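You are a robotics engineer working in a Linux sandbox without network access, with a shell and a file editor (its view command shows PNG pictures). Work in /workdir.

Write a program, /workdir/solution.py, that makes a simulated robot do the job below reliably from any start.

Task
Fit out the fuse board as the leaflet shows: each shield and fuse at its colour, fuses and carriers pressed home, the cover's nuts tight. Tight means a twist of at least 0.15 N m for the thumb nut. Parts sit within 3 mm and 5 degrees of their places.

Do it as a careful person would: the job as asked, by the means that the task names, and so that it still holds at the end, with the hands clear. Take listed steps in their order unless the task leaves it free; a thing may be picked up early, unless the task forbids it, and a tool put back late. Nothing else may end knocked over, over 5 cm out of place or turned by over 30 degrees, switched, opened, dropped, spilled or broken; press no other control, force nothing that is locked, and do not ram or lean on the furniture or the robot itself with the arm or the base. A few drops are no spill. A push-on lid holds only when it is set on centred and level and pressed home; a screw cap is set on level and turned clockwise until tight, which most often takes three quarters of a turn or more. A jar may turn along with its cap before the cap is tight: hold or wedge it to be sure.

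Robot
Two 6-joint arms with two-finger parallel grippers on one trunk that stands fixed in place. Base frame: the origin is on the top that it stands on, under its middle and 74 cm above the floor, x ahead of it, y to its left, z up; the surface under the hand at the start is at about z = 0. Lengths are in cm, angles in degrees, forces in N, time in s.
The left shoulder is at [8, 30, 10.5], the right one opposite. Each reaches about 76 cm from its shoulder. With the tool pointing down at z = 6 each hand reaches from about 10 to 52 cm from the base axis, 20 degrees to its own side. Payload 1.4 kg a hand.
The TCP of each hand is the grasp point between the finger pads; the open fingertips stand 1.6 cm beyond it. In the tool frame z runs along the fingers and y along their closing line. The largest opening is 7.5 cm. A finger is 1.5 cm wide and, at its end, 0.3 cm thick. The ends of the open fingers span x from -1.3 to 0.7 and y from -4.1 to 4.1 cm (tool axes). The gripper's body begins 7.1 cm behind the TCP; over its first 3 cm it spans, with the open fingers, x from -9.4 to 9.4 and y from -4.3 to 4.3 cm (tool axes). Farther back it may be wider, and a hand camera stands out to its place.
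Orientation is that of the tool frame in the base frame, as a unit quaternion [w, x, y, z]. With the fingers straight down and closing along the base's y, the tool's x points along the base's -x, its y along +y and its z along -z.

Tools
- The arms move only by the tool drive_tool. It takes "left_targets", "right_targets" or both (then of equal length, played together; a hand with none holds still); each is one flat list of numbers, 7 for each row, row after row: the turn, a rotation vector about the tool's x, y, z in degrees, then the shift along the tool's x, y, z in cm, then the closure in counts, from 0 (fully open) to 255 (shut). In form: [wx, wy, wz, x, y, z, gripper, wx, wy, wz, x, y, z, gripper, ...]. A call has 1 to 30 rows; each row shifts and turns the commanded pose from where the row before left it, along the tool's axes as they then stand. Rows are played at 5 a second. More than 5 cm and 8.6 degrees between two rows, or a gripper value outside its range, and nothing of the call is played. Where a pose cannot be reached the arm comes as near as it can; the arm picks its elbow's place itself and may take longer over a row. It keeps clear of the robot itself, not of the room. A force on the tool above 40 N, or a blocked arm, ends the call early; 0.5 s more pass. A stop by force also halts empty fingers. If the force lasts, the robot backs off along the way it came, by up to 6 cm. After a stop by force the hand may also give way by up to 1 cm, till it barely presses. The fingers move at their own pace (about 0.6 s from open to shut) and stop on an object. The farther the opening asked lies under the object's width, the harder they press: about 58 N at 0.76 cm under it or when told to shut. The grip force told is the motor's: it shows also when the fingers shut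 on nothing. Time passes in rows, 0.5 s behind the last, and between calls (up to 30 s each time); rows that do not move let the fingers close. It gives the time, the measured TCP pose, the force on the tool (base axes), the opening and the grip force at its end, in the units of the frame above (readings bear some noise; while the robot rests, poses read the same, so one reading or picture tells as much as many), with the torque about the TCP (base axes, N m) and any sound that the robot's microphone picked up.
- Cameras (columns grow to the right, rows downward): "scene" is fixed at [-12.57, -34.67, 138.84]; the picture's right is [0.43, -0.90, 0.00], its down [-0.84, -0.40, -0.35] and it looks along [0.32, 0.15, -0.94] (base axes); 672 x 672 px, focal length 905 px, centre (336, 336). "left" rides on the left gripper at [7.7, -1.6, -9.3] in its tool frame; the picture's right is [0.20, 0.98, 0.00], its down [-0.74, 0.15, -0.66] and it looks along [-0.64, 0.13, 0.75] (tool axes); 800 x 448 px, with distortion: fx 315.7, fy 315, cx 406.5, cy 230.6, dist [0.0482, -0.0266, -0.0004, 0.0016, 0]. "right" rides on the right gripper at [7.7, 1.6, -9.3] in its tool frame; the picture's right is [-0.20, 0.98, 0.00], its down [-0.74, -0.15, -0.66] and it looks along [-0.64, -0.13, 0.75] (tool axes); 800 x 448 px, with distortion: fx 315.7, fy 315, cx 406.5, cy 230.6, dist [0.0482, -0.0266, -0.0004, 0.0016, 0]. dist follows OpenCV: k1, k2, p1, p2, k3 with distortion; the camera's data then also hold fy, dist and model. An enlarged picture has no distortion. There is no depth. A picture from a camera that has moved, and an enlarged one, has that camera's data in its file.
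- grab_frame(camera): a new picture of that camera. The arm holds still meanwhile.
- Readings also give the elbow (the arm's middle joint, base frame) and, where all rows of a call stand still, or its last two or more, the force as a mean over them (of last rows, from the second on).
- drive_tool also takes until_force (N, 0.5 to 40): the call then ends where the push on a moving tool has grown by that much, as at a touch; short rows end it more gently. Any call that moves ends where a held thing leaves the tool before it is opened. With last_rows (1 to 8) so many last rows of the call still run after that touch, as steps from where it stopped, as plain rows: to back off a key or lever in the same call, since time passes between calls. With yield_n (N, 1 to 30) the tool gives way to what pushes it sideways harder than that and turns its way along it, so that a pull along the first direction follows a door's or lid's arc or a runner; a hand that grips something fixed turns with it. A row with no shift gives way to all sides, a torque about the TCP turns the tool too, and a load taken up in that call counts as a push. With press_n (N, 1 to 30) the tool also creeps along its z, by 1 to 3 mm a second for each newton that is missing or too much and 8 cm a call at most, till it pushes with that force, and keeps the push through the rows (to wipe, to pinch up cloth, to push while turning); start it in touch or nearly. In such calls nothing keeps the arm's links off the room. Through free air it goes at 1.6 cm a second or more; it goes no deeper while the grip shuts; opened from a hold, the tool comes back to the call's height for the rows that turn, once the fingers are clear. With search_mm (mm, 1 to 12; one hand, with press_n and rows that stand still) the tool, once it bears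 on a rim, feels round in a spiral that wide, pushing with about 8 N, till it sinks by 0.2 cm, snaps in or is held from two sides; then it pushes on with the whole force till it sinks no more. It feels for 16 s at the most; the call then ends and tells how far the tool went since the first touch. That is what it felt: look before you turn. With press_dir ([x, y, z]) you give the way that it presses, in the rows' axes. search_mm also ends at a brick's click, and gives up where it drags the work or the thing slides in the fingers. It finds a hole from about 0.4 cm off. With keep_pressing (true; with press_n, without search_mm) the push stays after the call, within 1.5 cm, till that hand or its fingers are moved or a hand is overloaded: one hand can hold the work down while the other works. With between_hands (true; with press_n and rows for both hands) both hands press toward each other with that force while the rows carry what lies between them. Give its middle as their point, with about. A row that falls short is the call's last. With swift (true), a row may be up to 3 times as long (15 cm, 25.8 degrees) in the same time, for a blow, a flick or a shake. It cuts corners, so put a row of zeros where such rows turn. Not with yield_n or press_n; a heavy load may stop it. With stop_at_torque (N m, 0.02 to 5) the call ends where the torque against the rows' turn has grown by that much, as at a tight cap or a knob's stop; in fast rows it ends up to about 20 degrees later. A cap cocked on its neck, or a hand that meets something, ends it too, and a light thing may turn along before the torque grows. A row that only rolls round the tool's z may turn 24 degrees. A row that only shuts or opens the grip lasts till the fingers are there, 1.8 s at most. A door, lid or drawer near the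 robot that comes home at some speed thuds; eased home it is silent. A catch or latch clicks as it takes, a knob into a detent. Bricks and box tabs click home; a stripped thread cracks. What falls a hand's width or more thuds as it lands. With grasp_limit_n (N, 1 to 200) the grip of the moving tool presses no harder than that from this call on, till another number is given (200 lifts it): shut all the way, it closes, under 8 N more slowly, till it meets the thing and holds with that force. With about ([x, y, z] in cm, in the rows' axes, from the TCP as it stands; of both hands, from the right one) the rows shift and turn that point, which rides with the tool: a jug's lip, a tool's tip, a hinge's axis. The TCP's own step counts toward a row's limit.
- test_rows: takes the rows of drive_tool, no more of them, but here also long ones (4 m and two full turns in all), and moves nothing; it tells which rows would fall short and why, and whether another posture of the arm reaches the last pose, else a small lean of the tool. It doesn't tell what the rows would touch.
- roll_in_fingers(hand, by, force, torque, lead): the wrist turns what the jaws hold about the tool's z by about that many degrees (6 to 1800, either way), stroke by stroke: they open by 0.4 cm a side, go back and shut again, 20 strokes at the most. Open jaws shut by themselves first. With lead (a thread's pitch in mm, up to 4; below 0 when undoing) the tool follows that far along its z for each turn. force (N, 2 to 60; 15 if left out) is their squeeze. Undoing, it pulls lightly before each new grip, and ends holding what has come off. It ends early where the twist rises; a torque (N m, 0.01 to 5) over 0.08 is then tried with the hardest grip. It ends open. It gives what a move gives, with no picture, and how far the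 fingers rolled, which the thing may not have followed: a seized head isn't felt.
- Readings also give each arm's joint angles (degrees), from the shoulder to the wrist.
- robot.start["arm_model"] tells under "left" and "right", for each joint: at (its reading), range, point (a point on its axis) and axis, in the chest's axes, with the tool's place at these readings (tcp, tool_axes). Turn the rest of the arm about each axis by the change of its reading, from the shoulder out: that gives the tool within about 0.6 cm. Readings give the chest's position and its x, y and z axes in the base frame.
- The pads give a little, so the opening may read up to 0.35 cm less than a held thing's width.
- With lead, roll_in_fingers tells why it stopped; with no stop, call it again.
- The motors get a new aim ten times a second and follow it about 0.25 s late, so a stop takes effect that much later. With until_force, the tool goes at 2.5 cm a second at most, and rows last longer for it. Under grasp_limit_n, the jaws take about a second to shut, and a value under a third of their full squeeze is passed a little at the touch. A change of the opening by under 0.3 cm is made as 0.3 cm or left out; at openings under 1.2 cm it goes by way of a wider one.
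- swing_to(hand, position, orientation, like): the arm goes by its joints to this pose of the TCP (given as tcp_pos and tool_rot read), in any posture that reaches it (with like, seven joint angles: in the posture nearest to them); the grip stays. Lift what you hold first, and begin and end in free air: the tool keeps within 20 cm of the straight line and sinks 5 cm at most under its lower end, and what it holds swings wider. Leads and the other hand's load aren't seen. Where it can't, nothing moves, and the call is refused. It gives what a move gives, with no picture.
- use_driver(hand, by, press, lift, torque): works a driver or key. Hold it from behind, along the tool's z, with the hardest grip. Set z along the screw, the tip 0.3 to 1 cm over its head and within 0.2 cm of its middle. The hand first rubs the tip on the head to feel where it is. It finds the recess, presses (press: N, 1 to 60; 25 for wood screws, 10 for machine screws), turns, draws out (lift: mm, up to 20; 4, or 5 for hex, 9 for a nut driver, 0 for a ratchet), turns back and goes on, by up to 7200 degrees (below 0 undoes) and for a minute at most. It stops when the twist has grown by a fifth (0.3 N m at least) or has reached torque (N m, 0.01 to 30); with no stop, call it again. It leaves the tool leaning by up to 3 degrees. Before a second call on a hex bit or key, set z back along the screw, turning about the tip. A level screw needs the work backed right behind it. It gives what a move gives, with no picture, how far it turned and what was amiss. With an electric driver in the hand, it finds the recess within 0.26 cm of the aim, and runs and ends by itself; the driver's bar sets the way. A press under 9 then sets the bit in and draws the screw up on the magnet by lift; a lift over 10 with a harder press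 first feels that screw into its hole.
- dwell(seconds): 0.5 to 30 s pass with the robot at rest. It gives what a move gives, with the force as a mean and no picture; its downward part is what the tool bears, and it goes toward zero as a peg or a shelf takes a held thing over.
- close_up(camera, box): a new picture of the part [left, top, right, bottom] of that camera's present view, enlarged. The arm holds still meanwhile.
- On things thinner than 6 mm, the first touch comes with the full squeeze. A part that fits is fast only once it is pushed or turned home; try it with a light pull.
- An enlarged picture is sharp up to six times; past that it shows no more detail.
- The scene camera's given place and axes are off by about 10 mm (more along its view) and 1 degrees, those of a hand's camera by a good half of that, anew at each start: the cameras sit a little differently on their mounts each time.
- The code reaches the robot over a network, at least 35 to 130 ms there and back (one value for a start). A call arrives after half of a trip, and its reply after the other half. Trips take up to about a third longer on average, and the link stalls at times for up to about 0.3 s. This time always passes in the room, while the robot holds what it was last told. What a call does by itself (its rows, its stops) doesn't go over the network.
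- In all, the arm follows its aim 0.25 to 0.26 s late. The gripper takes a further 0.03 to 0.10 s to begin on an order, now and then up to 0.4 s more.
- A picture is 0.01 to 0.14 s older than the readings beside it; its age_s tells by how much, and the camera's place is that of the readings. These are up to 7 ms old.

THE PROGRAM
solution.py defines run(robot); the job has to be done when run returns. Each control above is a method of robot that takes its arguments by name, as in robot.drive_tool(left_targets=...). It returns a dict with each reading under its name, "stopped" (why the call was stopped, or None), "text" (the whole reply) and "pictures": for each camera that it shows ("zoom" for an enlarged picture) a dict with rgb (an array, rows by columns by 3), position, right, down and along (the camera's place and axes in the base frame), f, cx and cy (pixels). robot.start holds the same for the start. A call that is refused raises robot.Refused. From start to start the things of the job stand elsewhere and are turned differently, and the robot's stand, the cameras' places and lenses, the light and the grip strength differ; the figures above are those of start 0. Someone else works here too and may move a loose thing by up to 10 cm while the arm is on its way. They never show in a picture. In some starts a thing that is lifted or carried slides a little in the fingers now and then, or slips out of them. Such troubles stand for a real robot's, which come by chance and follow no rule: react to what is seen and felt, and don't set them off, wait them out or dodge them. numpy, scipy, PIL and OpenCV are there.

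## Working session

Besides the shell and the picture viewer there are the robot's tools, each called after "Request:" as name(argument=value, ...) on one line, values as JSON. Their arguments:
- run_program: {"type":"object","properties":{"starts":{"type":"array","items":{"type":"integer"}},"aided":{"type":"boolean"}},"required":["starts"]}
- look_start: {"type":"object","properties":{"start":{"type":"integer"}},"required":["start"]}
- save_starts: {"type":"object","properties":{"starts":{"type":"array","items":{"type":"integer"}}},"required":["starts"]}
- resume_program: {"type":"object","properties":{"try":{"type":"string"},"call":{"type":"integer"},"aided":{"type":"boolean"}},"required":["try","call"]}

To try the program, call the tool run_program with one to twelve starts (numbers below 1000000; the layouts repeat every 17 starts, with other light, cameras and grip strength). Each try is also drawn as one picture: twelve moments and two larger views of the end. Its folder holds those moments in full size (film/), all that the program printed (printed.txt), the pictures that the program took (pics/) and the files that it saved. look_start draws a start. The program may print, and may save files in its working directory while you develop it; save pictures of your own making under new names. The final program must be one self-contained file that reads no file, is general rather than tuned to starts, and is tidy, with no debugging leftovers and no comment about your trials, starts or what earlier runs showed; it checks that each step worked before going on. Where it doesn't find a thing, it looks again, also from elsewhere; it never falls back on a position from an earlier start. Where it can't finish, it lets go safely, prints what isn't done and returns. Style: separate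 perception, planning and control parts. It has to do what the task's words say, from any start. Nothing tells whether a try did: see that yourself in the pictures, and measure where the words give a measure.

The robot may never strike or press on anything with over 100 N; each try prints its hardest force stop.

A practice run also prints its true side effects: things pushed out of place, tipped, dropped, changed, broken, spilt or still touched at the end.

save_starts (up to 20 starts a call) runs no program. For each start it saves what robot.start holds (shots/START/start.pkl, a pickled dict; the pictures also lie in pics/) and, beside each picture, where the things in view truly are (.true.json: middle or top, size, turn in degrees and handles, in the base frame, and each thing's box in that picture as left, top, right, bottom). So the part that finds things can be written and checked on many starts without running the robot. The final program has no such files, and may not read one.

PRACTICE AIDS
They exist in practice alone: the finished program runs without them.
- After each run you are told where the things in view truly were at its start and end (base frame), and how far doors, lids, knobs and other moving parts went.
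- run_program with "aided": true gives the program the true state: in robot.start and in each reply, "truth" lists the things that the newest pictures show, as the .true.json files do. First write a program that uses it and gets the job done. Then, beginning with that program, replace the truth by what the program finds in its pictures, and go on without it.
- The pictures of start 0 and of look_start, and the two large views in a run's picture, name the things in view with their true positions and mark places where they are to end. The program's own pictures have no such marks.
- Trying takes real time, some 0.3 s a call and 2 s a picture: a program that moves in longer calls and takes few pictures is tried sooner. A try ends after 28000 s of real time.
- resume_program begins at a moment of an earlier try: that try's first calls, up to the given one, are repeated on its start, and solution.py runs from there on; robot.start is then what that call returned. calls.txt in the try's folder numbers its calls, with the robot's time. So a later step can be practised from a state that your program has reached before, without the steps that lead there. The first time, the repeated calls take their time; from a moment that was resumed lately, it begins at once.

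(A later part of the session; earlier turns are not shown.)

```bash
cd /workdir && cat src/60_job.py
```

```text
# ======================================================================================
# The job
# ======================================================================================

LIGHT_SQUEEZE, SQUEEZE, HARDEST_SQUEEZE = 18, 40, 200
SNUG, TIGHT = 0.12, 0.35    # twists as they are read, with the joints' friction in them
MOST_TURNS = 9
LIGHT_PUSH, PUSH, HARD_PUSH = 18, 26, 31
FLEX = 0.07    # how far the arm bends at a light touch
ATTEMPTS = 12
# Where to try next, along the board's axes, when a thing catches on its way down.
OFFSETS = (0.13, 0.1) * np.array([(0, 0), (1, 0), (-1, 0), (0, 1), (0, -1), (1, 1), (-1, -1), (1, -1), (-1, 1),
                                  (2, 0), (-2, 0), (0, 2), (0, -2), (2, 1), (-2, -1), (2, -1), (-2, 1), (3, 0), (-3, 0)])


class Job:
    """Goes through the leaflet's steps, checks each one, and tries again where one goes wrong."""

    def __init__(self, robot):
        self.robot, calibration = robot, Calibration()
        self.arms = [Arm(robot, side, calibration) for side in ("left", "right")]
        self.world = World(calibration)
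        self.scout = Scout(robot, self.world, self.arms)
        self.planner = Planner(self.world, self.arms)

    @property
    def holder(self):
        return next((arm for arm in self.arms if arm.held), None)

    def go(self, arm, goal):
        if np.abs(arm.posture - goal).max() > 1.5:
            for posture in self.planner.route(arm, goal):
                arm.follow([posture], 2.5 if arm.held else 3.5)

    def park(self, but=None):
        for arm in self.arms:
            if arm is not but and not arm.parked:
                self.go(arm, PARKED)
                arm.get_in_step()

    def travel(self, arm, goal):
        """Parks the other arm, then takes this one to a posture."""
        if goal is None:
            raise Setback("the %s arm doesn't reach that far" % arm.side)
        self.park(arm)
        self.go(arm, goal)

    # Finding things

    def survey(self):
        for arm in self.arms:
            arm.get_in_step()
            arm.follow([swung(0), PARKED], rest=2)
            self.scout.fingers(arm)
        views = [self.scout.overview()]
        for arm in self.arms:
            arm.follow([swung(35)])
        views.append(self.scout.overview())
        for arm in self.arms:
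            arm.follow([PARKED])
            arm.open_to(WIDEST)
        seen = sight_board(views)
        found = seen if seen.score > 0.55 else best_of([seen, sight_board(self.look_about())])
        if not found.score:
            raise Setback("the board can't be found")
        self.world.calibration.set_board(found.pose)
        for arm in sorted(self.arms, key=lambda each: norm(found.pose[:3, 3] - each.kin.foot)):
            self.calibrate(arm)
        if found is seen:
            self.scout.align(views, seen.pose)
        leaflet = sight_leaflet(views, self.world.board)
        if leaflet.score < 0.5:
            leaflet = best_of([leaflet, sight_leaflet(self.look_about(), self.world.board)])
        self.world.leaflet = leaflet.pose
        for view in views:
            self.world.observe(view)

    def look_about(self):
        """Wide views of the table ahead from both hands."""
        views = []
        for arm in self.arms:
            for azimuth in (-40, 0, 40):
                arm.follow([lookout(arm, azimuth, 22, 0)], rest=2)
                views.append(arm.look())
            arm.follow([PARKED])
        return views

    def calibrate(self, arm):
        """Looks at the board from three sides, and from more where it doesn't show well, to learn the arm's errors."""
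        towards, seen = self.world.board[:3, 3] - arm.kin.foot, 0
        for aside, yaw in ((0, 0), (-20, 40), (20, -40), (-10, 20), (10, -20), (-25, 60), (25, -60)):
            if seen < 3:
                arm.follow([lookout(arm, bearing(towards) + aside, np.clip(norm(towards) - 8, 18, 25), yaw)], rest=2)
                try:
                    self.scout.board(arm, doubt=1.5 if seen else 4, enough=0.7)
                    seen += 1
                except Setback as setback:
                    print("Looking again:", setback)
        arm.follow([PARKED])
        if not seen:
            raise Setback("the %s hand doesn't see the board" % arm.side)

    def searches(self, near):
        """Looks for loose things from one place after another, beginning round a place where one was."""
        for arm in self.arms:
            if near is not None and norm(arm.tool[:3, 3] - near) < 25:
                self.scout.everything(arm)
                yield
        board = self.world.board[:3, 3]
        nearest = min(self.arms, key=lambda arm: norm(board - arm.kin.foot))
        for yaw in (0, 50) if near is not None and norm((near - board)[:2]) < 20 else ():
            self.travel(nearest, lookout(nearest, bearing(board - nearest.kin.foot), np.clip(norm(board - nearest.kin.foot) - 6, 18, 25), yaw))
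            self.scout.board_top(nearest)
            yield
        for angle in (-80, 35):
            for arm in self.arms:
                self.go(arm, swung(angle))
            self.world.observe(self.scout.overview())
            yield
        for arm in sorted(self.arms, key=lambda each: -each.kin.foot[1] if near is None else norm(each.kin.foot - near)):
            for azimuth, radius, yaw in ((65, 19, -85), (5, 19, -85), (-50, 22, 0), (-65, 19, 85), (-5, 19, 85), (50, 22, 0), (0, 22, 0)):
                self.travel(arm, lookout(arm, azimuth, radius, yaw))
                self.scout.everything(arm)
                yield

    def find(self, kind):
        """The loose things of a kind; searches if none is known."""
        lost = self.world.loose(kind)
        searches = self.searches(lost[0].place if lost else None)
        while not any(thing.score > 0.2 for thing in self.world.loose(kind)):
            if next(searches, "done"):
                raise Setback("the %s can't be found" % kind.name)
        return [thing for thing in self.world.loose(kind) if thing.score > 0.2]

    # Taking things and laying them down

    def fetch(self, seat):
        """Takes a thing for a seat, or first the fuse that lies on it."""
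        things = self.find(seat.kind)
        if self.planner.robot_near(np.array([thing.place for thing in things]), 16):
            self.park()
        thing, move = self.planner.choose(things, seat)
        for lap in range(4):
            arm = move.arm
            self.travel(arm, self.planner.backed_off(arm, taking_pose(thing.pose, move.grip), LOOK_HEIGHT))
            arm.open_to(move.opening)
            expected, on_table = thing.place, thing.on_table
            self.scout.surroundings(arm, thing.place, thing.kind.half.max() + 6)
            if not self.scout.thing(arm, thing, 1.5):
                thing.score = 0
                raise Setback("the %s isn't where it was" % thing.kind.name)
            burden = self.world.burden(thing)
            if burden:
                thing, move = self.planner.choose([burden], None)
            elif lap < 2 and (thing.on_table != on_table or not self.planner.still_good(thing, move)):
                thing, move = self.planner.choose([thing], seat if thing.kind is seat.kind else None)
            elif norm(thing.place - expected) < 2.5:
                return self.take(thing, move)

    def take(self, thing, move):
        arm, name = move.arm, thing.kind.name
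        for _ in range(4):
            ready = raised(taking_pose(thing.pose, move.grip), READY)
            if close(arm.tool, ready, 0.25, 3):
                break
            arm.glide(ready, 1.5)
            if not self.scout.thing(arm, thing, 0.8):
                thing.score = 0
                raise Setback("the %s has gone" % name)
        if self.reach_round(arm, thing, move.grip):
            hold = inverse(arm.tool) @ stepped(thing.pose, (0, 0, 0, 0, 0, move.grip.skew))
            arm.shut(SQUEEZE)
            slack = 0.06 + 0.02 * abs(move.grip.skew) if thing.kind.family == "fuse" else 0.3 + 0.06 * abs(move.grip.skew)
            if -0.4 < arm.opening - move.grip.width < slack:
                arm.held, arm.hold, arm.width, arm.droop, arm.tries = thing, hold, arm.opening, None, 0
                thing.held = True
                arm.glide(ready, 0.6)
                if not self.scout.held(arm):
                    raise Setback("the %s has left the hand" % name)
                return
            arm.open_to(move.opening)
        self.planner.avoid(arm, taking_pose(thing.pose, move.grip), 14)
        arm.glide(ready)
        raise Setback("the fingers didn't get hold of the %s" % name)

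    @staticmethod
    def reach_round(arm, thing, grip):
        """Brings the open fingers down round a thing. Beside a fuse they feel for the table, to get their depth right."""
        pose, eye = taking_pose(thing.pose, grip), (arm.tool @ arm.mount)[:3, 3]
        if thing.kind.family == "fuse" and thing.on_table:
            table = raised(pose, -carry(pose, finger_points(2.0))[:, 2].min())
            arm.glide(raised(table, 0.6), 0.7)
            early = arm.lower(raised(table, -1.5), give=0.55) - 1.5 + FLEX
            if early > 0.9:
                return False
            thing.pose = shifted(thing.pose, (eye - thing.place) * early / (eye - thing.place)[2])
            pose = taking_pose(thing.pose, grip)
            arm.glide(pose, 0.7)
            arm.settle(pose, 0.07)
            return True
        arm.glide(pose, 0.7)
        stays = arm.tool[2, 3] - pose[2, 3]
        if stays > 0.6:
            return False
        arm.settle(raised(pose, stays if stays > 0.25 else 0), 0.07, 2)
        return True

    def let_go(self, arm, play, lift):
        thing, pose = arm.held, arm.tool @ arm.hold
        arm.open_to(arm.opening + play)
        thing.take(Fit(pose, None, 0.9))
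        arm.held, thing.held = None, False
        arm.rise(lift)
        return thing

    def lay_down(self, arm):
        """Lays the held thing on a bare place from which it can be taken to its seat."""
        thing = arm.held
        seat = next(seat for seat in seats() if seat.kind is thing.kind and seat.name not in self.world.filled)
        for _ in range(3):
            cost, pose = self.planner.setting_down(arm, thing, inverse(arm.hold), arm.opening, seat)
            if pose is None:
                raise Setback("there is no place to lay the %s" % thing.kind.name)
            self.travel(arm, self.planner.backed_off(arm, pose @ levelled(thing.kind, inverse(arm.hold)), LOOK_HEIGHT))
            self.scout.surroundings(arm, pose[:3, 3], thing.kind.half.max() + 5)
            if clearance(carry(pose, skin(thing.kind)), self.planner.soft_bodies()) > 0.5:
                break
        self.scout.held(arm)
        pose = pose @ levelled(thing.kind, inverse(arm.hold))
        pose = raised(pose, -carry(pose, arm.points())[:, 2].min())
        arm.glide(raised(pose, 1.2), 1.2)
        arm.lower(raised(pose, -0.8))
        self.let_go(arm, 1.0, READY)
        thing.pose = upright((*thing.place[:2], thing.kind.height), bearing(thing.pose[:3, 0]))

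    # Fitting things

    def bring(self, arm, seat):
        """Carries the held thing over its seat. Gives its pose on the board, or None if the grip doesn't suit."""
        grip = inverse(arm.hold)
        cost, home = self.planner.seating(arm, seat, grip, arm.opening, self.planner.hard_bodies())
        if cost == NEVER:
            return None
        self.travel(arm, arm.kin.solve(raised(home @ levelled(seat.kind, grip), seat.entry + 0.6)))
        return inverse(self.world.board) @ home

    def line_up(self, arm, seat, home, height):
        """Brings the held thing to a height right over its home, by eye. Gives the tool's pose for home."""
        for _ in range(4):
            board = self.scout.board(arm, home[:3, 3])
            if not self.scout.held(arm):
                raise Setback("the %s has left the hand" % seat.kind.name)
            pose = board @ home @ levelled(seat.kind, inverse(arm.hold))
            lined_up = close(arm.tool, raised(pose, height), 0.25, 1.5)
            arm.settle(raised(pose, height))
            if lined_up:
                break
        return pose

    def feel_in(self, arm, seat, home, enough, push=0):
        """Lowers the held thing to within enough of its home, trying a little to each side where it catches.

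        A push fit gets its push once the thing is that far down.
        """
        for offsets in np.split(OFFSETS, [1, 5, 9, 13]):
            pose, height = self.line_up(arm, seat, home, seat.entry), seat.entry
            for offset in offsets:
                aim = shifted(pose, self.world.board[:3, :2] @ offset)
                arm.settle(raised(aim, height), 0.04)
                stays = arm.lower(raised(aim, -0.1)) - 0.1
                if push and stays < enough:
                    arm.push_down(push)
                    stays = arm.tool[2, 3] - aim[2, 3]
                if stays < (0.3 if push else enough):
                    return
                height = stays + 0.45
                arm.glide(raised(arm.tool, 0.45), 0.4)
            arm.glide(raised(arm.tool, seat.entry - height))
        raise Setback("the %s won't go on" % seat.kind.name)

    def is_home(self, arm, thing, home):
        """Looks whether a thing is home, from other places too if it doesn't show well."""
        start, thing.score = arm.tool, 0
        for yaw, back in ((0, 0), (35, 3), (-35, 3), (0, 7)):
            posture = self.planner.backed_off(arm, stepped(start, (0, 0, 0, 0, 0, yaw)), back) if back else arm.posture
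            if posture is not None:
                self.go(arm, posture)
                off = self.scout.seated(arm, thing, home)
                if off is not None:
                    height, angle = (0.11, 9) if thing.kind.family == "fuse" else (0.28, 4.5)
                    home_already = norm(off[:3]) < 0.28 and off[2] < height and norm(off[3:]) < angle
                    if home_already or thing.score > 0.8:
                        return home_already
        return False

    def confirm(self, arm, thing, seat, home):
        if not self.is_home(arm, thing, home):
            raise Setback("the %s isn't home" % seat.name)
        self.world.fit_in(thing, seat, home)

    def press_home(self, arm, thing, seat, home):
        """Pushes a thing that sits in its seat home with the fingertips, till it is seen to be there."""
        yaw = bearing(arm.tool[:3, 1]) - 90
        for force in (PUSH, HARD_PUSH, HARD_PUSH):
            if thing.score == 0 or norm((thing.place - carry(self.world.board, home[:3, 3]))[:2]) > 1.0:
                break
            tips = self.planner.pressing(arm, thing.place + Z * seat.kind.height, yaw)
            arm.glide(raised(tips, 0.9))
            arm.open_to(0)
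            arm.settle(raised(tips, 0.25))
            arm.push_down(force)
            arm.glide(raised(tips, 1.5))
            arm.open_to(2 * seat.kind.half[1] + 2)
            if self.is_home(arm, thing, home):
                return self.world.fit_in(thing, seat, home)
        raise Setback("the %s isn't home" % seat.name)

    def put_shield(self, arm, seat, home):
        self.feel_in(arm, seat, home, 0.35)
        self.confirm(arm, self.let_go(arm, 1.0, 3.8), seat, home)

    def put_fuse(self, arm, seat, home):
        """The clips leave no room for the fingers: the fuse is started in them and pushed home with the fingertips."""
        self.start_fuse(arm, seat, home)
        self.press_home(arm, self.let_go(arm, 0.9, 0.9 + seat.kind.height), seat, home)

    def start_fuse(self, arm, seat, home):
        """Feels for the top of the clips, then pushes the held fuse in till the fingertips meet them."""
        top = mouth(seat.kind)
        pose = self.line_up(arm, seat, home, seat.entry)
        self.scout.deepen(arm, np.clip(arm.lower(raised(pose, top - 1.2), 0.2) - 1.2 + FLEX, -0.7, 0.5))
        along = 0
        for _ in range(4):
            arm.glide(raised(arm.tool, 0.7), 0.4)
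            aim = shifted(self.line_up(arm, seat, home, top + 0.55), self.world.board[:3, 1] * along)
            for height in (0.3, 0.1):
                arm.settle(raised(aim, top + height), 0.035)
            arm.push_down(LIGHT_PUSH)
            off = self.scout.seated(arm, arm.held, home)
            if off is not None:
                if off[2] < top - 0.3 or off[2] < top + 0.05 and abs(off[1]) < 0.06:
                    return
                along = np.clip(along - 0.7 * off[1], -0.15, 0.15)
        raise Setback("the %s won't start in its clips" % seat.name)

    def put_carrier(self, arm, seat, home):
        self.feel_in(arm, seat, home, 1.0, PUSH)
        self.press_home(arm, self.let_go(arm, 1.4, 2.6), seat, home)

    def put_cover(self, arm, seat, home):
        self.feel_in(arm, seat, home, 0.9)
        self.confirm(arm, self.let_go(arm, 1.4, 5), seat, home)

    def put_nut(self, arm, seat, home):
        self.level_nut(arm, seat, shifted(home, (-0.36 * home[0, 3], 0, 0)))
        self.feel_in(arm, seat._replace(entry=1.1), raised(home, THREAD), 0.27)
        place, thing = (arm.tool @ arm.hold)[:3, 3] - Z * THREAD, self.let_go(arm, 1.2, 0)
        for _ in range(3):
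            tight = arm.manages(self.screw_down, arm, place)
            arm.open_to(4.5)
            arm.rise(2.2)
            if self.is_home(arm, thing, home) and tight:
                return self.world.fit_in(thing, seat, home)
            place = carry(self.world.board, home[:3, 3])
            if thing.score == 0 or norm((thing.place - place)[:2]) > 0.5:
                break
            place[:2] = thing.place[:2]
        raise Setback("the %s doesn't get tight" % seat.name)

    def screw_down(self, arm, place):
        """Turns a nut with a light grip, stroke by stroke, till it is snug, and then tight."""
        first, last = self.planner.stroke(arm, place)
        for turned in np.arange(0, MOST_TURNS * 360, max(norm(step_between(first, last)[3:]), 30)):
            self.grip_nut(arm, raised(first, 0.2 * (turned < 720)), LIGHT_SQUEEZE)
            snug = not arm.manages(arm.glide, raised(last, -0.1)) or arm.twist > SNUG
            if (snug or turned > (MOST_TURNS - 2) * 360) and self.tighten(arm, first, last):
                return
        raise Setback("the nut doesn't get tight")

    def level_nut(self, arm, seat, perch):
        """Stands the nut on the cover and takes it anew, so that it sits level and at a known depth in the fingers."""
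        pose = self.line_up(arm, seat, perch, seat.entry)
        arm.lower(raised(pose, -1.1), 0.25)
        nut = arm.tool @ arm.hold
        place = np.r_[nut[:2, 3], (pose @ arm.hold)[2, 3]]
        self.grip_nut(arm, nut_grip(place, bearing(arm.tool[:3, 1]) - 90), SQUEEZE)
        arm.hold, arm.droop = inverse(arm.tool) @ upright(place, bearing(nut[:3, 0])), None
        arm.rise(seat.entry)

    @staticmethod
    def grip_nut(arm, pose, squeeze):
        arm.open_to(3.4)
        arm.glide(pose)
        if norm(step_between(arm.tool, pose)[:3]) > 0.15:
            arm.get_in_step()
            arm.settle(pose, 0.08, 2)
        arm.shut(squeeze)
        if not 1.7 < arm.opening < 2.6:
            arm.open_to(4.5)
            raise Setback("the fingers didn't shut on the nut as they should")

    def tighten(self, arm, first, last):
        """Turns a nut on in small steps with the hardest grip. Tells whether it has got tight."""
        share, most = 4 / norm(step_between(first, last)[3:]), 0
        for _ in range(4):
            self.grip_nut(arm, first, HARDEST_SQUEEZE)
            for step in range(1, 9):
                went_on = arm.manages(arm.glide, blend(first, last, min(1, step * share)))
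                most = max(most, arm.twist)
                if most > TIGHT:
                    return True
                if not went_on:
                    break
            if most < SNUG:
                break
        return most > 0.8 * TIGHT

    # Going through the steps

    def recover(self):
        """Gets the arms back under control and clear, and notes a thing that has left the hand."""
        for arm in self.arms:
            if not arm.in_step:
                arm.get_in_step()
            if arm.held and not self.scout.held(arm):
                self.let_go(arm, 1.0, 0).score = 0
            if not arm.parked:
                arm.rise(3)

    def fill(self, seat):
        """Goes on till a seat has its thing."""
        for attempt in range(ATTEMPTS):
            try:
                if attempt:
                    self.recover()
                if self.holder is None:
                    self.fetch(seat)
                arm = self.holder
                if arm is not None:
                    arm.tries += 1
                    home = self.bring(arm, seat) if arm.held.kind is seat.kind and arm.tries <= 2 else None
                    if home is not None:
                        return getattr(self, "put_" + seat.kind.family)(arm, seat, home)
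                    self.lay_down(arm)
            except Setback as setback:
                print("Trying again:", setback)
        raise Setback("the %s couldn't be fitted" % seat.name)

    def stand_clear(self):
        """Lays down what is still held and parks the arms."""
        for arm in self.arms:
            try:
                if arm.held:
                    self.lay_down(arm)
                self.go(arm, PARKED)
            except Setback as setback:
                print("Not parked:", setback)


def run(robot):
    job = Job(robot)
    try:
        job.survey()
        for seat in seats():
            job.fill(seat)
    except Setback as setback:
        print("Stopped:", setback)
    job.stand_clear()
    undone = [seat.name for seat in seats() if seat.name not in job.world.filled]
    print("Not done: " + ", ".join(undone) if undone else "The fuse board is fitted out.")
```

```bash
cd /workdir && cat src/40_planning.py
```

```text
# ======================================================================================
# Planning
# ======================================================================================

# A place on the board: the thing's pose when it is home, and how far above that it is lined up.
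Seat = namedtuple("Seat", "name kind home entry")
# The tool's pose in the thing's frame, the width between the pads, and how far askew the fingers come at it.
Grip = namedtuple("Grip", "pose width skew cost")
# An arm takes a thing with a grip and opening, and sets it down at a pose.
Move = namedtuple("Move", "arm grip opening goal cost")

TUCKED = np.array([0, -7.6, 89.4, 78.1, 90, 0])
PARKED = np.array([-80, -1.5, 97.5, 79, 90, 0])
TRAVEL_HEIGHT = 6.5
TRAVEL_ROOM = 1.8
LOOK_HEIGHT = 6.5
READY = 2.2
DIRECT_LIMIT = 9.0
FITTING_LEAN = {"shield": 45, "fuse": 10, "carrier": 25, "cover": 45, "nut": 0}
NEVER = math.inf


def swung(angle):
    """The parked posture, swung about the arm's foot; 0 is straight ahead and more is inward."""
    return np.r_[angle, PARKED[1:]]


def tucked(posture):
    """The posture with the hand high and near, at the same bearing and roll."""
    return np.r_[posture[0], TUCKED[1:5], posture[5]]


def lookout(arm, azimuth, radius, yaw):
    """A posture high over the table from which the hand's camera looks outward, turned by yaw."""
    place = arm.kin.foot + turn(Z * azimuth) @ X * radius + Z * 17
    return arm.kin.solve(frame(place, tool_turn(azimuth + yaw, -6)))


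def seats():
    """The places on the board, in the order in which the leaflet fills them."""
    slots = list(enumerate(COLOURS))
    return ([Seat(SHIELDS[k].name, SHIELDS[k], frame((slot_x(k), 0, BOARD_TOP + SHIELD_HALF[2])), 3.8) for k, _ in slots]
            + [Seat(kind.name, kind, frame((slot_x(k), 0, CLIP_FLOOR + kind.height)), mouth(kind) + 1.0)
               for k, kind in enumerate(FUSES)]
            + [Seat(colour + " carrier", CARRIER, frame((slot_x(k), 0, CARRIER_LEVEL)), 3.3) for k, colour in slots]
            + [Seat("cover", COVER, frame((0, 0, COVER_LEVEL)), 5.4)]
            + [Seat(side + " nut", NUT, frame((x, 0, NUT_LEVEL)), 1.9) for side, x in (("left", -STUD_X), ("right", STUD_X))])


def holds(kind):
    """Ways to take a thing: yaw of the closing line, width, the fingertips' level, and whether it suits the board."""
    across, along, height = kind.half
    if kind is NUT:
        return [(yaw, 2 * across, -0.5, True) for yaw in range(0, 180, 20)]
    if kind is COVER:
        return [(0, 1.1, 1.2, False), (90, 4.93, 1.2, True)]
    if kind.family == "fuse":
        over_tabs = [(0, 2 * along, 0.25, False)] if height > 0.5 else []
        return [(0, 2 * along, -0.05, True), (90, 2 * across, max(0.02 - height, -0.35), False)] + over_tabs
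    level = 0.1 if kind is CARRIER else -0.35
    return [(0, 2 * along, level, True), (90, 2 * across, level, False)]


def grip_pose(kind, rotation, level):
    """The tool's pose in a thing's frame at which the fingertips reach down to a level."""
    if kind.family == "fuse" and by_the_ends(rotation):    # its axis lies between the pads, toward their lower corners
        return frame(-rotation @ (np.clip(-rotation[2, 0], -0.4, 0.4), 0, FINGERTIP + level), rotation)
    lowest = (grid((-0.65, 0.71), [0], [FINGERTIP]) @ rotation.T)[:, 2].min()
    contact = 0 if kind.family == "fuse" else min(level + 0.6, (level + kind.half[2]) / 2)
    return frame(Z * contact + rotation[:, 2] * (level - lowest - contact) / rotation[2, 2], rotation)


@lru_cache(None)
def grips(kind, fitting):
    """Grips to fit a thing with, or merely to fetch it."""
    found, fuse = [], kind.family == "fuse"
    for yaw, width, level, suits in (hold for hold in holds(kind) if hold[3] or not fitting):
        waist = fuse and yaw == 90
        steepest = FITTING_LEAN[kind.family] if fitting else 85 if waist else 45
        rolls = (0, -12, 12, -24, 24) if waist else [0]
        skews = [0] if fitting or kind is NUT else (0, -10, 10, -20, 20)
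        for flip, pitch, roll in itertools.product((0, 180), range(-steepest, steepest + 1, 5), rolls):
            pose = grip_pose(kind, tool_turn(yaw + flip, 0, roll) @ turn(Y * pitch), level)
            found += [Grip(pose, width, skew, 0.08 * abs(roll) + 0.07 * abs(skew) + 0.5 * (not suits)) for skew in skews]
            if fuse and suits and not fitting and pitch == 0:    # with the fingers' front edges, beside something
                found.append(Grip(stepped(pose, (-0.55, 0, 0.1, 0, 0, 0)), width, 0, 1.0))
    return found


def lean_cost(pose):
    lean = 180 - slope(pose)
    return 0.02 * lean + 0.0008 * lean ** 2 if lean < 50 else NEVER


def taking_pose(pose, grip):
    return stepped(pose, (0, 0, 0, 0, 0, grip.skew)) @ grip.pose


def nut_grip(place, yaw):
    """The tool's pose that has a nut at a place deep between the fingertips."""
    rotation = tool_turn(yaw)
    return frame(place + rotation @ (0.15, 0, 0.45 - FINGERTIP), rotation)


def by_the_ends(grip):
    return abs(grip[1, 1]) > 0.7


def squared(kind, hold):
    """A thing's pose in the tool frame, once the flat pads have turned it square to them."""
    rotation = hold[:3, :3]
    if kind is NUT:
        axis = rotation[:, 2]
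        square = unit(axis * (1, 0, 1))
    else:
        axis = rotation[:, np.abs(rotation[1]).argmax()]
        square = Y * np.sign(axis[1])
    return frame(hold[:3, 3], Rotation.align_vectors(square, axis)[0].as_matrix() @ rotation)


def levelled(kind, grip):
    """The tool's pose in a thing's frame; a round fuse's frame is rolled so that the tool stands over it."""
    if kind.family != "fuse":
        return grip
    if by_the_ends(grip):
        roll = math.degrees(math.atan2(grip[0, 2], -grip[2, 2]))
    else:
        roll = math.degrees(math.atan(grip[2, 1] / grip[0, 1]))
    return frame(rotation=turn(Y * roll)) @ grip


def turnings(kind, pose):
    """The poses in which a thing looks the same as in the given one."""
    return [stepped(pose, (0, 0, 0, 0, 0, yaw)) for yaw in range(0, 360, 10 if kind is NUT else 180)]


@lru_cache(None)
def skin(kind):
    """Points on a thing's outside."""
    points = grid(*(np.linspace(-half, half, 2 + int(half / 0.5)) for half in kind.half))
    return points[(np.abs(points) > kind.half - 1e-6).any(1)]


class Planner:
    """Chooses arms, grips, places to set things down and ways through the air."""

    def __init__(self, world, arms):
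        self.world, self.arms = world, arms
        self.avoided = []

    def hard_bodies(self):
        return self.world.fixtures() + POLE + [body for arm in self.arms for body in arm.kin.stand()]

    def soft_bodies(self, but=None):
        """The loose things without one of them; the rest in detail if that one lies on it or leans on it."""
        bodies = []
        for thing in self.world.known():
            if thing.kind is REST and but is not None and clearance(but.place[None], thing.bodies()) < 2:
                bodies += REST.shape.bodies(thing.pose)
                for place in carry(thing.pose, CRADLES):
                    inside = but.kind.family == "fuse" and norm((place - but.place)[:2]) < 0.6
                    size, pose = (but.kind.half[:2], but.pose) if inside else ((0.68, 1.4), frame(place, thing.pose[:3, :3]))
                    bodies += [solid.at(pose) for solid in cradle(*size)]
            elif thing is not but:
                bodies += thing.bodies()
        return bodies

    @staticmethod
    def reach_cost(arm, *poses):
        cost, joints = 0, None
        for pose in poses:
            joints = arm.kin.solve(pose, joints)
            margin = arm.kin.margin(joints)
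            if margin < 4:
                return NEVER
            cost = max(cost, 0.012 * max(0, 16 - margin) ** 2)
        return cost

    @staticmethod
    def room_cost(arm, pose, openings, hard, soft):
        """How awkward it is for the hand to come down to a pose, and to be there at some openings."""
        fingers = carry(pose, np.vstack([finger_points(round(opening, 1)) for opening in openings]))
        body, fingers = carry(pose, arm.body), np.vstack([fingers, fingers[::3] + Z * 0.8, fingers[1::3] + Z * 1.8])
        room = min(body[:, 2].min() - 0.6, clearance(body, hard + soft) - 0.4, clearance(fingers, hard))
        if room < 0.15:
            return NEVER
        gap = clearance(fingers, soft, 1.0)
        return 2 * max(0, 1.2 - room) + 8 * max(0, 0.5 - gap) + 20 * max(0, -gap)

    def robot_near(self, points, distance):
        return [body for body in POLE + [arm.kin.stand()[1] for arm in self.arms]
                if clearance(points, [body], distance + 1) < distance]

    def avoid(self, arm, pose, angle):
        """Rules out the tool's poses that are within an angle of one that didn't work."""
        self.avoided.append((arm, pose, angle))

    def permitted(self, arm, pose):
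        """Whether the hand may come down to a pose, with some room to spare, for all that the robot is near."""
        if any(arm is other and close(pose, failed, 0.12 * angle, angle) for other, failed, angle in self.avoided):
            return False
        near = self.robot_near(carry(pose, arm.points()), 8)
        if not near:
            return True
        if not all(other.parked for other in self.arms if other is not arm):
            return False
        closer = [shifted(pose, unit((body.middle - pose[:3, 3]) * (1, 1, 0)) * 0.5 - Z * 0.3) for body in near]
        path = [self.backed_off(arm, pose, LOOK_HEIGHT)] + [arm.kin.solve(each) for each in [raised(pose, READY)] + closer]
        if all(posture is not None for posture in path) and arm.may_go(path):
            return True
        self.avoid(arm, pose, 7)
        return False

    def takes(self, arm, thing, grip, hard, soft):
        """The cost of taking a thing with a grip, and the opening to come at it with."""
        pose = taking_pose(thing.pose, grip)
        cost = self.reach_cost(arm, pose, raised(pose, READY))
        if cost == NEVER:
            return NEVER, WIDEST
        needed = grip.width / math.cos(math.radians(grip.skew)) + 0.03 * abs(grip.skew)
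        options = [(min(needed + play, WIDEST), extra) for play, extra in ((1.6, 0), (1.0, 0.4), (0.6, 1.2))]
        return min((cost + extra + self.room_cost(arm, pose, (opening, grip.width), hard, soft), opening)
                   for opening, extra in options)

    def seating(self, arm, seat, grip, width, hard):
        """The cost of bringing a thing home that is held with the tool at grip, and its pose there."""
        options = []
        if seat.kind.family in ("shield", "fuse", "carrier") and not by_the_ends(grip):
            return NEVER, None
        for home in turnings(seat.kind, self.world.board @ seat.home):
            pose = home @ levelled(seat.kind, grip)
            strokes = [stepped(pose, (0, 0, 0, 0, 0, yaw)) for yaw in (-25, 25) if seat.kind is NUT]
            cost = lean_cost(pose) + self.reach_cost(arm, pose, raised(pose, seat.entry + 0.3), *strokes)
            if cost < NEVER and seat.kind.family not in ("fuse", "nut"):
                cost += 0.3 * self.room_cost(arm, raised(pose, 0.8), [width + 0.6], hard, [])
            options.append((cost, home))
        return min(options, key=lambda option: option[0])

    def moves(self, thing, seat, limit):
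        """Moves that take a thing straight to a seat or, without one, merely take it; the cheapest first."""
        hard, soft, waiting = self.hard_bodies(), self.soft_bodies(thing), []
        ranked = [(grip.cost + lean_cost(thing.pose @ grip.pose), grip) for grip in grips(thing.kind, bool(seat))]
        for least, grip in sorted((pair for pair in ranked if pair[0] < limit), key=lambda pair: pair[0]):
            while waiting and waiting[0].cost <= least:
                yield waiting.pop(0)
            for arm in (arm for arm in self.arms if norm(thing.place - arm.kin.foot) < 70):
                cost, opening = self.takes(arm, thing, grip, hard, soft)
                wanted = seat and least + cost < limit
                onward, home = self.seating(arm, seat, grip.pose, grip.width, hard) if wanted else (0, None)
                if least + cost + onward < limit:
                    bisect.insort(waiting, Move(arm, grip, opening, home, least + cost + onward), key=lambda move: move.cost)
        yield from waiting

    def choose(self, things, seat):
        """The thing to take next, and how: straight to its seat if that can be done, else to lay it elsewhere."""
        for goal, limit in ([(seat, DIRECT_LIMIT)] if seat else []) + [(None, 30)]:
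            best = None
            for thing in (thing for thing in things if goal is None or thing.on_table or thing.kind.family != "fuse"):
                doubt = 12 * max(0, 0.8 - thing.score)
                for move in self.moves(thing, goal, limit - doubt):
                    if self.permitted(move.arm, taking_pose(thing.pose, move.grip)):
                        best, limit = (thing, move), move.cost + doubt
                        break
            if best:
                return best
        self.avoided.clear()
        for thing in things:
            thing.score = min(thing.score, 0.2)
        raise Setback("no hand can take the %s" % things[0].kind.name)

    def still_good(self, thing, move):
        """Whether a move is about as good as it was, now that more is known."""
        cost = self.takes(move.arm, thing, move.grip, self.hard_bodies(), self.soft_bodies(thing))[0]
        pose = taking_pose(thing.pose, move.grip)
        return cost + lean_cost(pose) < min(move.cost, 4) + 1 and self.permitted(move.arm, pose)

    def free_spots(self, thing):
        """Bare places on the table, the roomiest and handiest first."""
        bodies = self.hard_bodies() + [body for other in self.world.known() if other is not thing for body in other.bodies()]
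        span = [other.place[1] for other in self.world.things if other.score > 0] + [-30, 30]
        spots = grid(np.arange(12, 47, 2.0), np.arange(min(span), max(span), 2.0), [0.4])
        room = np.min([body.depths(spots) for body in bodies], axis=0) - thing.kind.half[:2].max()
        robot = np.min([body.depths(spots) for body in self.robot_near(spots, 99)], axis=0)
        costs = 0.25 * np.maximum(0, 4 - room) ** 2 + 0.08 * np.maximum(0, 14 - robot) ** 2
        return spots[room > 0.8], costs[room > 0.8]

    def setting_down(self, arm, thing, grip, width, seat):
        """The cost and pose of the best place to lay a held thing so that it can be taken to its seat from there."""
        spots, costs = self.free_spots(thing)
        placer = min(self.arms, key=lambda each: norm(carry(self.world.board, seat.home[:3, 3]) - each.kin.foot))
        for each in (arm, placer):
            costs = costs + 0.012 * (np.linalg.norm(spots - each.kin.foot, axis=1) - 28) ** 2
        hard, soft, best, chosen = self.hard_bodies(), self.soft_bodies(thing), (NEVER, None), []
        grip = levelled(thing.kind, grip)
        for spot, spot_cost in sorted(zip(spots, costs), key=lambda pair: pair[1]):
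            if spot_cost > best[0] - 1.5 or len(chosen) > (5 if best[1] is not None else 30):
                break
            if all(norm(spot - other) > 3.5 for other in chosen):
                chosen.append(spot)
                options = []
                for yaw in range(0, 360, 20):
                    pose = upright((*spot[:2], thing.kind.height), yaw)
                    tilted = [pose @ frame(rotation=turn(turn_of(thing.tilt) * share)) for share in (0, 0.25, 0.5, 1)]
                    pose = next((each for each in tilted if lean_cost(each @ grip) < NEVER), tilted[-1])
                    cost = spot_cost + self.reach_cost(arm, pose @ grip, raised(pose @ grip, 3))
                    if cost < best[0]:
                        options.append((cost + self.room_cost(arm, pose @ grip, [width + 0.8], hard, soft), pose))
                for cost, pose in sorted(options, key=lambda option: option[0]):
                    if cost < best[0] and self.permitted(arm, pose @ grip):
                        laid = thing.moved_to(upright(pose[:3, 3], bearing(pose[:3, 0])))
                        onward = next(self.moves(laid, seat, min(DIRECT_LIMIT, best[0] - cost)), None)
                        best = (cost + onward.cost, pose) if onward else best
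        return best

    def pressing(self, arm, top, yaw):
        """The tool's pose with the shut fingertips on a point, turned from yaw as far as the studs make it."""
        poses = [frame(top + Z * FINGERTIP, tool_turn(yaw + angle)) for angle in (0, 15, -15, 30, -30)]
        poses = [pose for pose in poses if self.reach_cost(arm, pose) < NEVER] or poses[:1]
        upper = finger_points(0.0)[finger_points(0.0)[:, 2] < 0]
        return max(poses, key=lambda pose: clearance(carry(raised(pose, -0.5), upper), self.world.fixtures(), 0.55))

    @staticmethod
    def stroke(arm, nut):
        """The tool's poses at both ends of the longest handy clockwise turn of a nut from where the hand is."""
        yaw, room = bearing(arm.tool[:3, 1]) - 90, []
        for way in (1, -1):
            margins = (arm.kin.margin(arm.kin.solve(nut_grip(nut, yaw + way * angle))) for angle in range(5, 125, 5))
            room.append(5 * len(list(itertools.takewhile(lambda margin: margin > 4, margins))))
        back = min(room[0], max(60, 120 - room[1]))
        return nut_grip(nut, yaw + back), nut_grip(nut, yaw - min(room[1], 120 - back))

    @staticmethod
    def backed_off(arm, pose, distance):
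        """The posture that is a distance above a pose, and farther in or out where the arm needs that."""
        inward = (arm.kin.foot - pose[:3, 3]) * (1, 1, 0)
        pose = shifted(pose, -unit(inward) * distance * 0.3 * (norm(inward) < 18))
        inward = unit(inward)
        for lean, back in ((0, 0), (0, 0.4), (1, 0), (1, 0.4), (2, 0), (2, 0.4), (1, 0.9), (2, 0.9), (3, 0.9), (2, 1.5)):
            rotation = turn(np.cross(Z, inward) * lean * distance) @ pose[:3, :3]
            posture = arm.kin.solve(frame(pose[:3, 3] + (Z + inward * back) * distance, rotation))
            if arm.kin.margin(posture) > 4:
                return posture
        return None

    def ways_out(self, arm, posture):
        """Ever longer lists of postures that lead from a posture up into free air."""
        ways, pose = [[posture]], arm.kin.pose(posture)
        for distance in (2.5, 6, 11):
            higher = self.backed_off(arm, pose, distance)
            if higher is not None:
                ways.append(ways[-1] + [higher])
        return ways + [ways[-1] + [tucked(posture)]]

    def route(self, arm, goal):
        """Postures that lead to a goal, well clear of everything except where it begins and ends."""
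        points, bodies = arm.points(), self.hard_bodies() + self.soft_bodies()
        bodies += [body for other in self.arms if other is not arm for body in other.kin.links(other.posture) + other.blocks()]

        def measure(posture):
            pose = arm.kin.pose(posture)
            placed = carry(pose, points)
            return pose[:3, 3], placed[:, 2].min(), clearance(placed, bodies)

        ends = [measure(arm.posture), measure(goal)]

        @lru_cache(None)
        def shortfall(first, second):
            worst = 0
            for posture in np.linspace(first, second, 2 + int(np.abs(np.subtract(first, second)).max() / 2.5)):
                place, height, room = measure(posture)
                away = [(norm(place - end), end_height, end_room) for end, end_height, end_room in ends]
                worst = max(worst, min([TRAVEL_HEIGHT] + [low - 0.3 + 0.45 * way for way, low, _ in away]) - height,
                            min([TRAVEL_ROOM] + [tight - 0.35 + 0.12 * way for way, _, tight in away]) - room)
                if worst > 0.8:
                    break
            return worst

        paths = [out + back[::-1] for out in self.ways_out(arm, arm.posture) for back in self.ways_out(arm, goal)]
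        for allowed in (0, 0.2, 0.4, 0.8):
            for path in sorted(paths, key=len):
                if all(shortfall(tuple(first), tuple(second)) <= allowed for first, second in zip(path, path[1:])):
                    return path[1:]
        raise Setback("no clear way for the %s arm" % arm.side)
```

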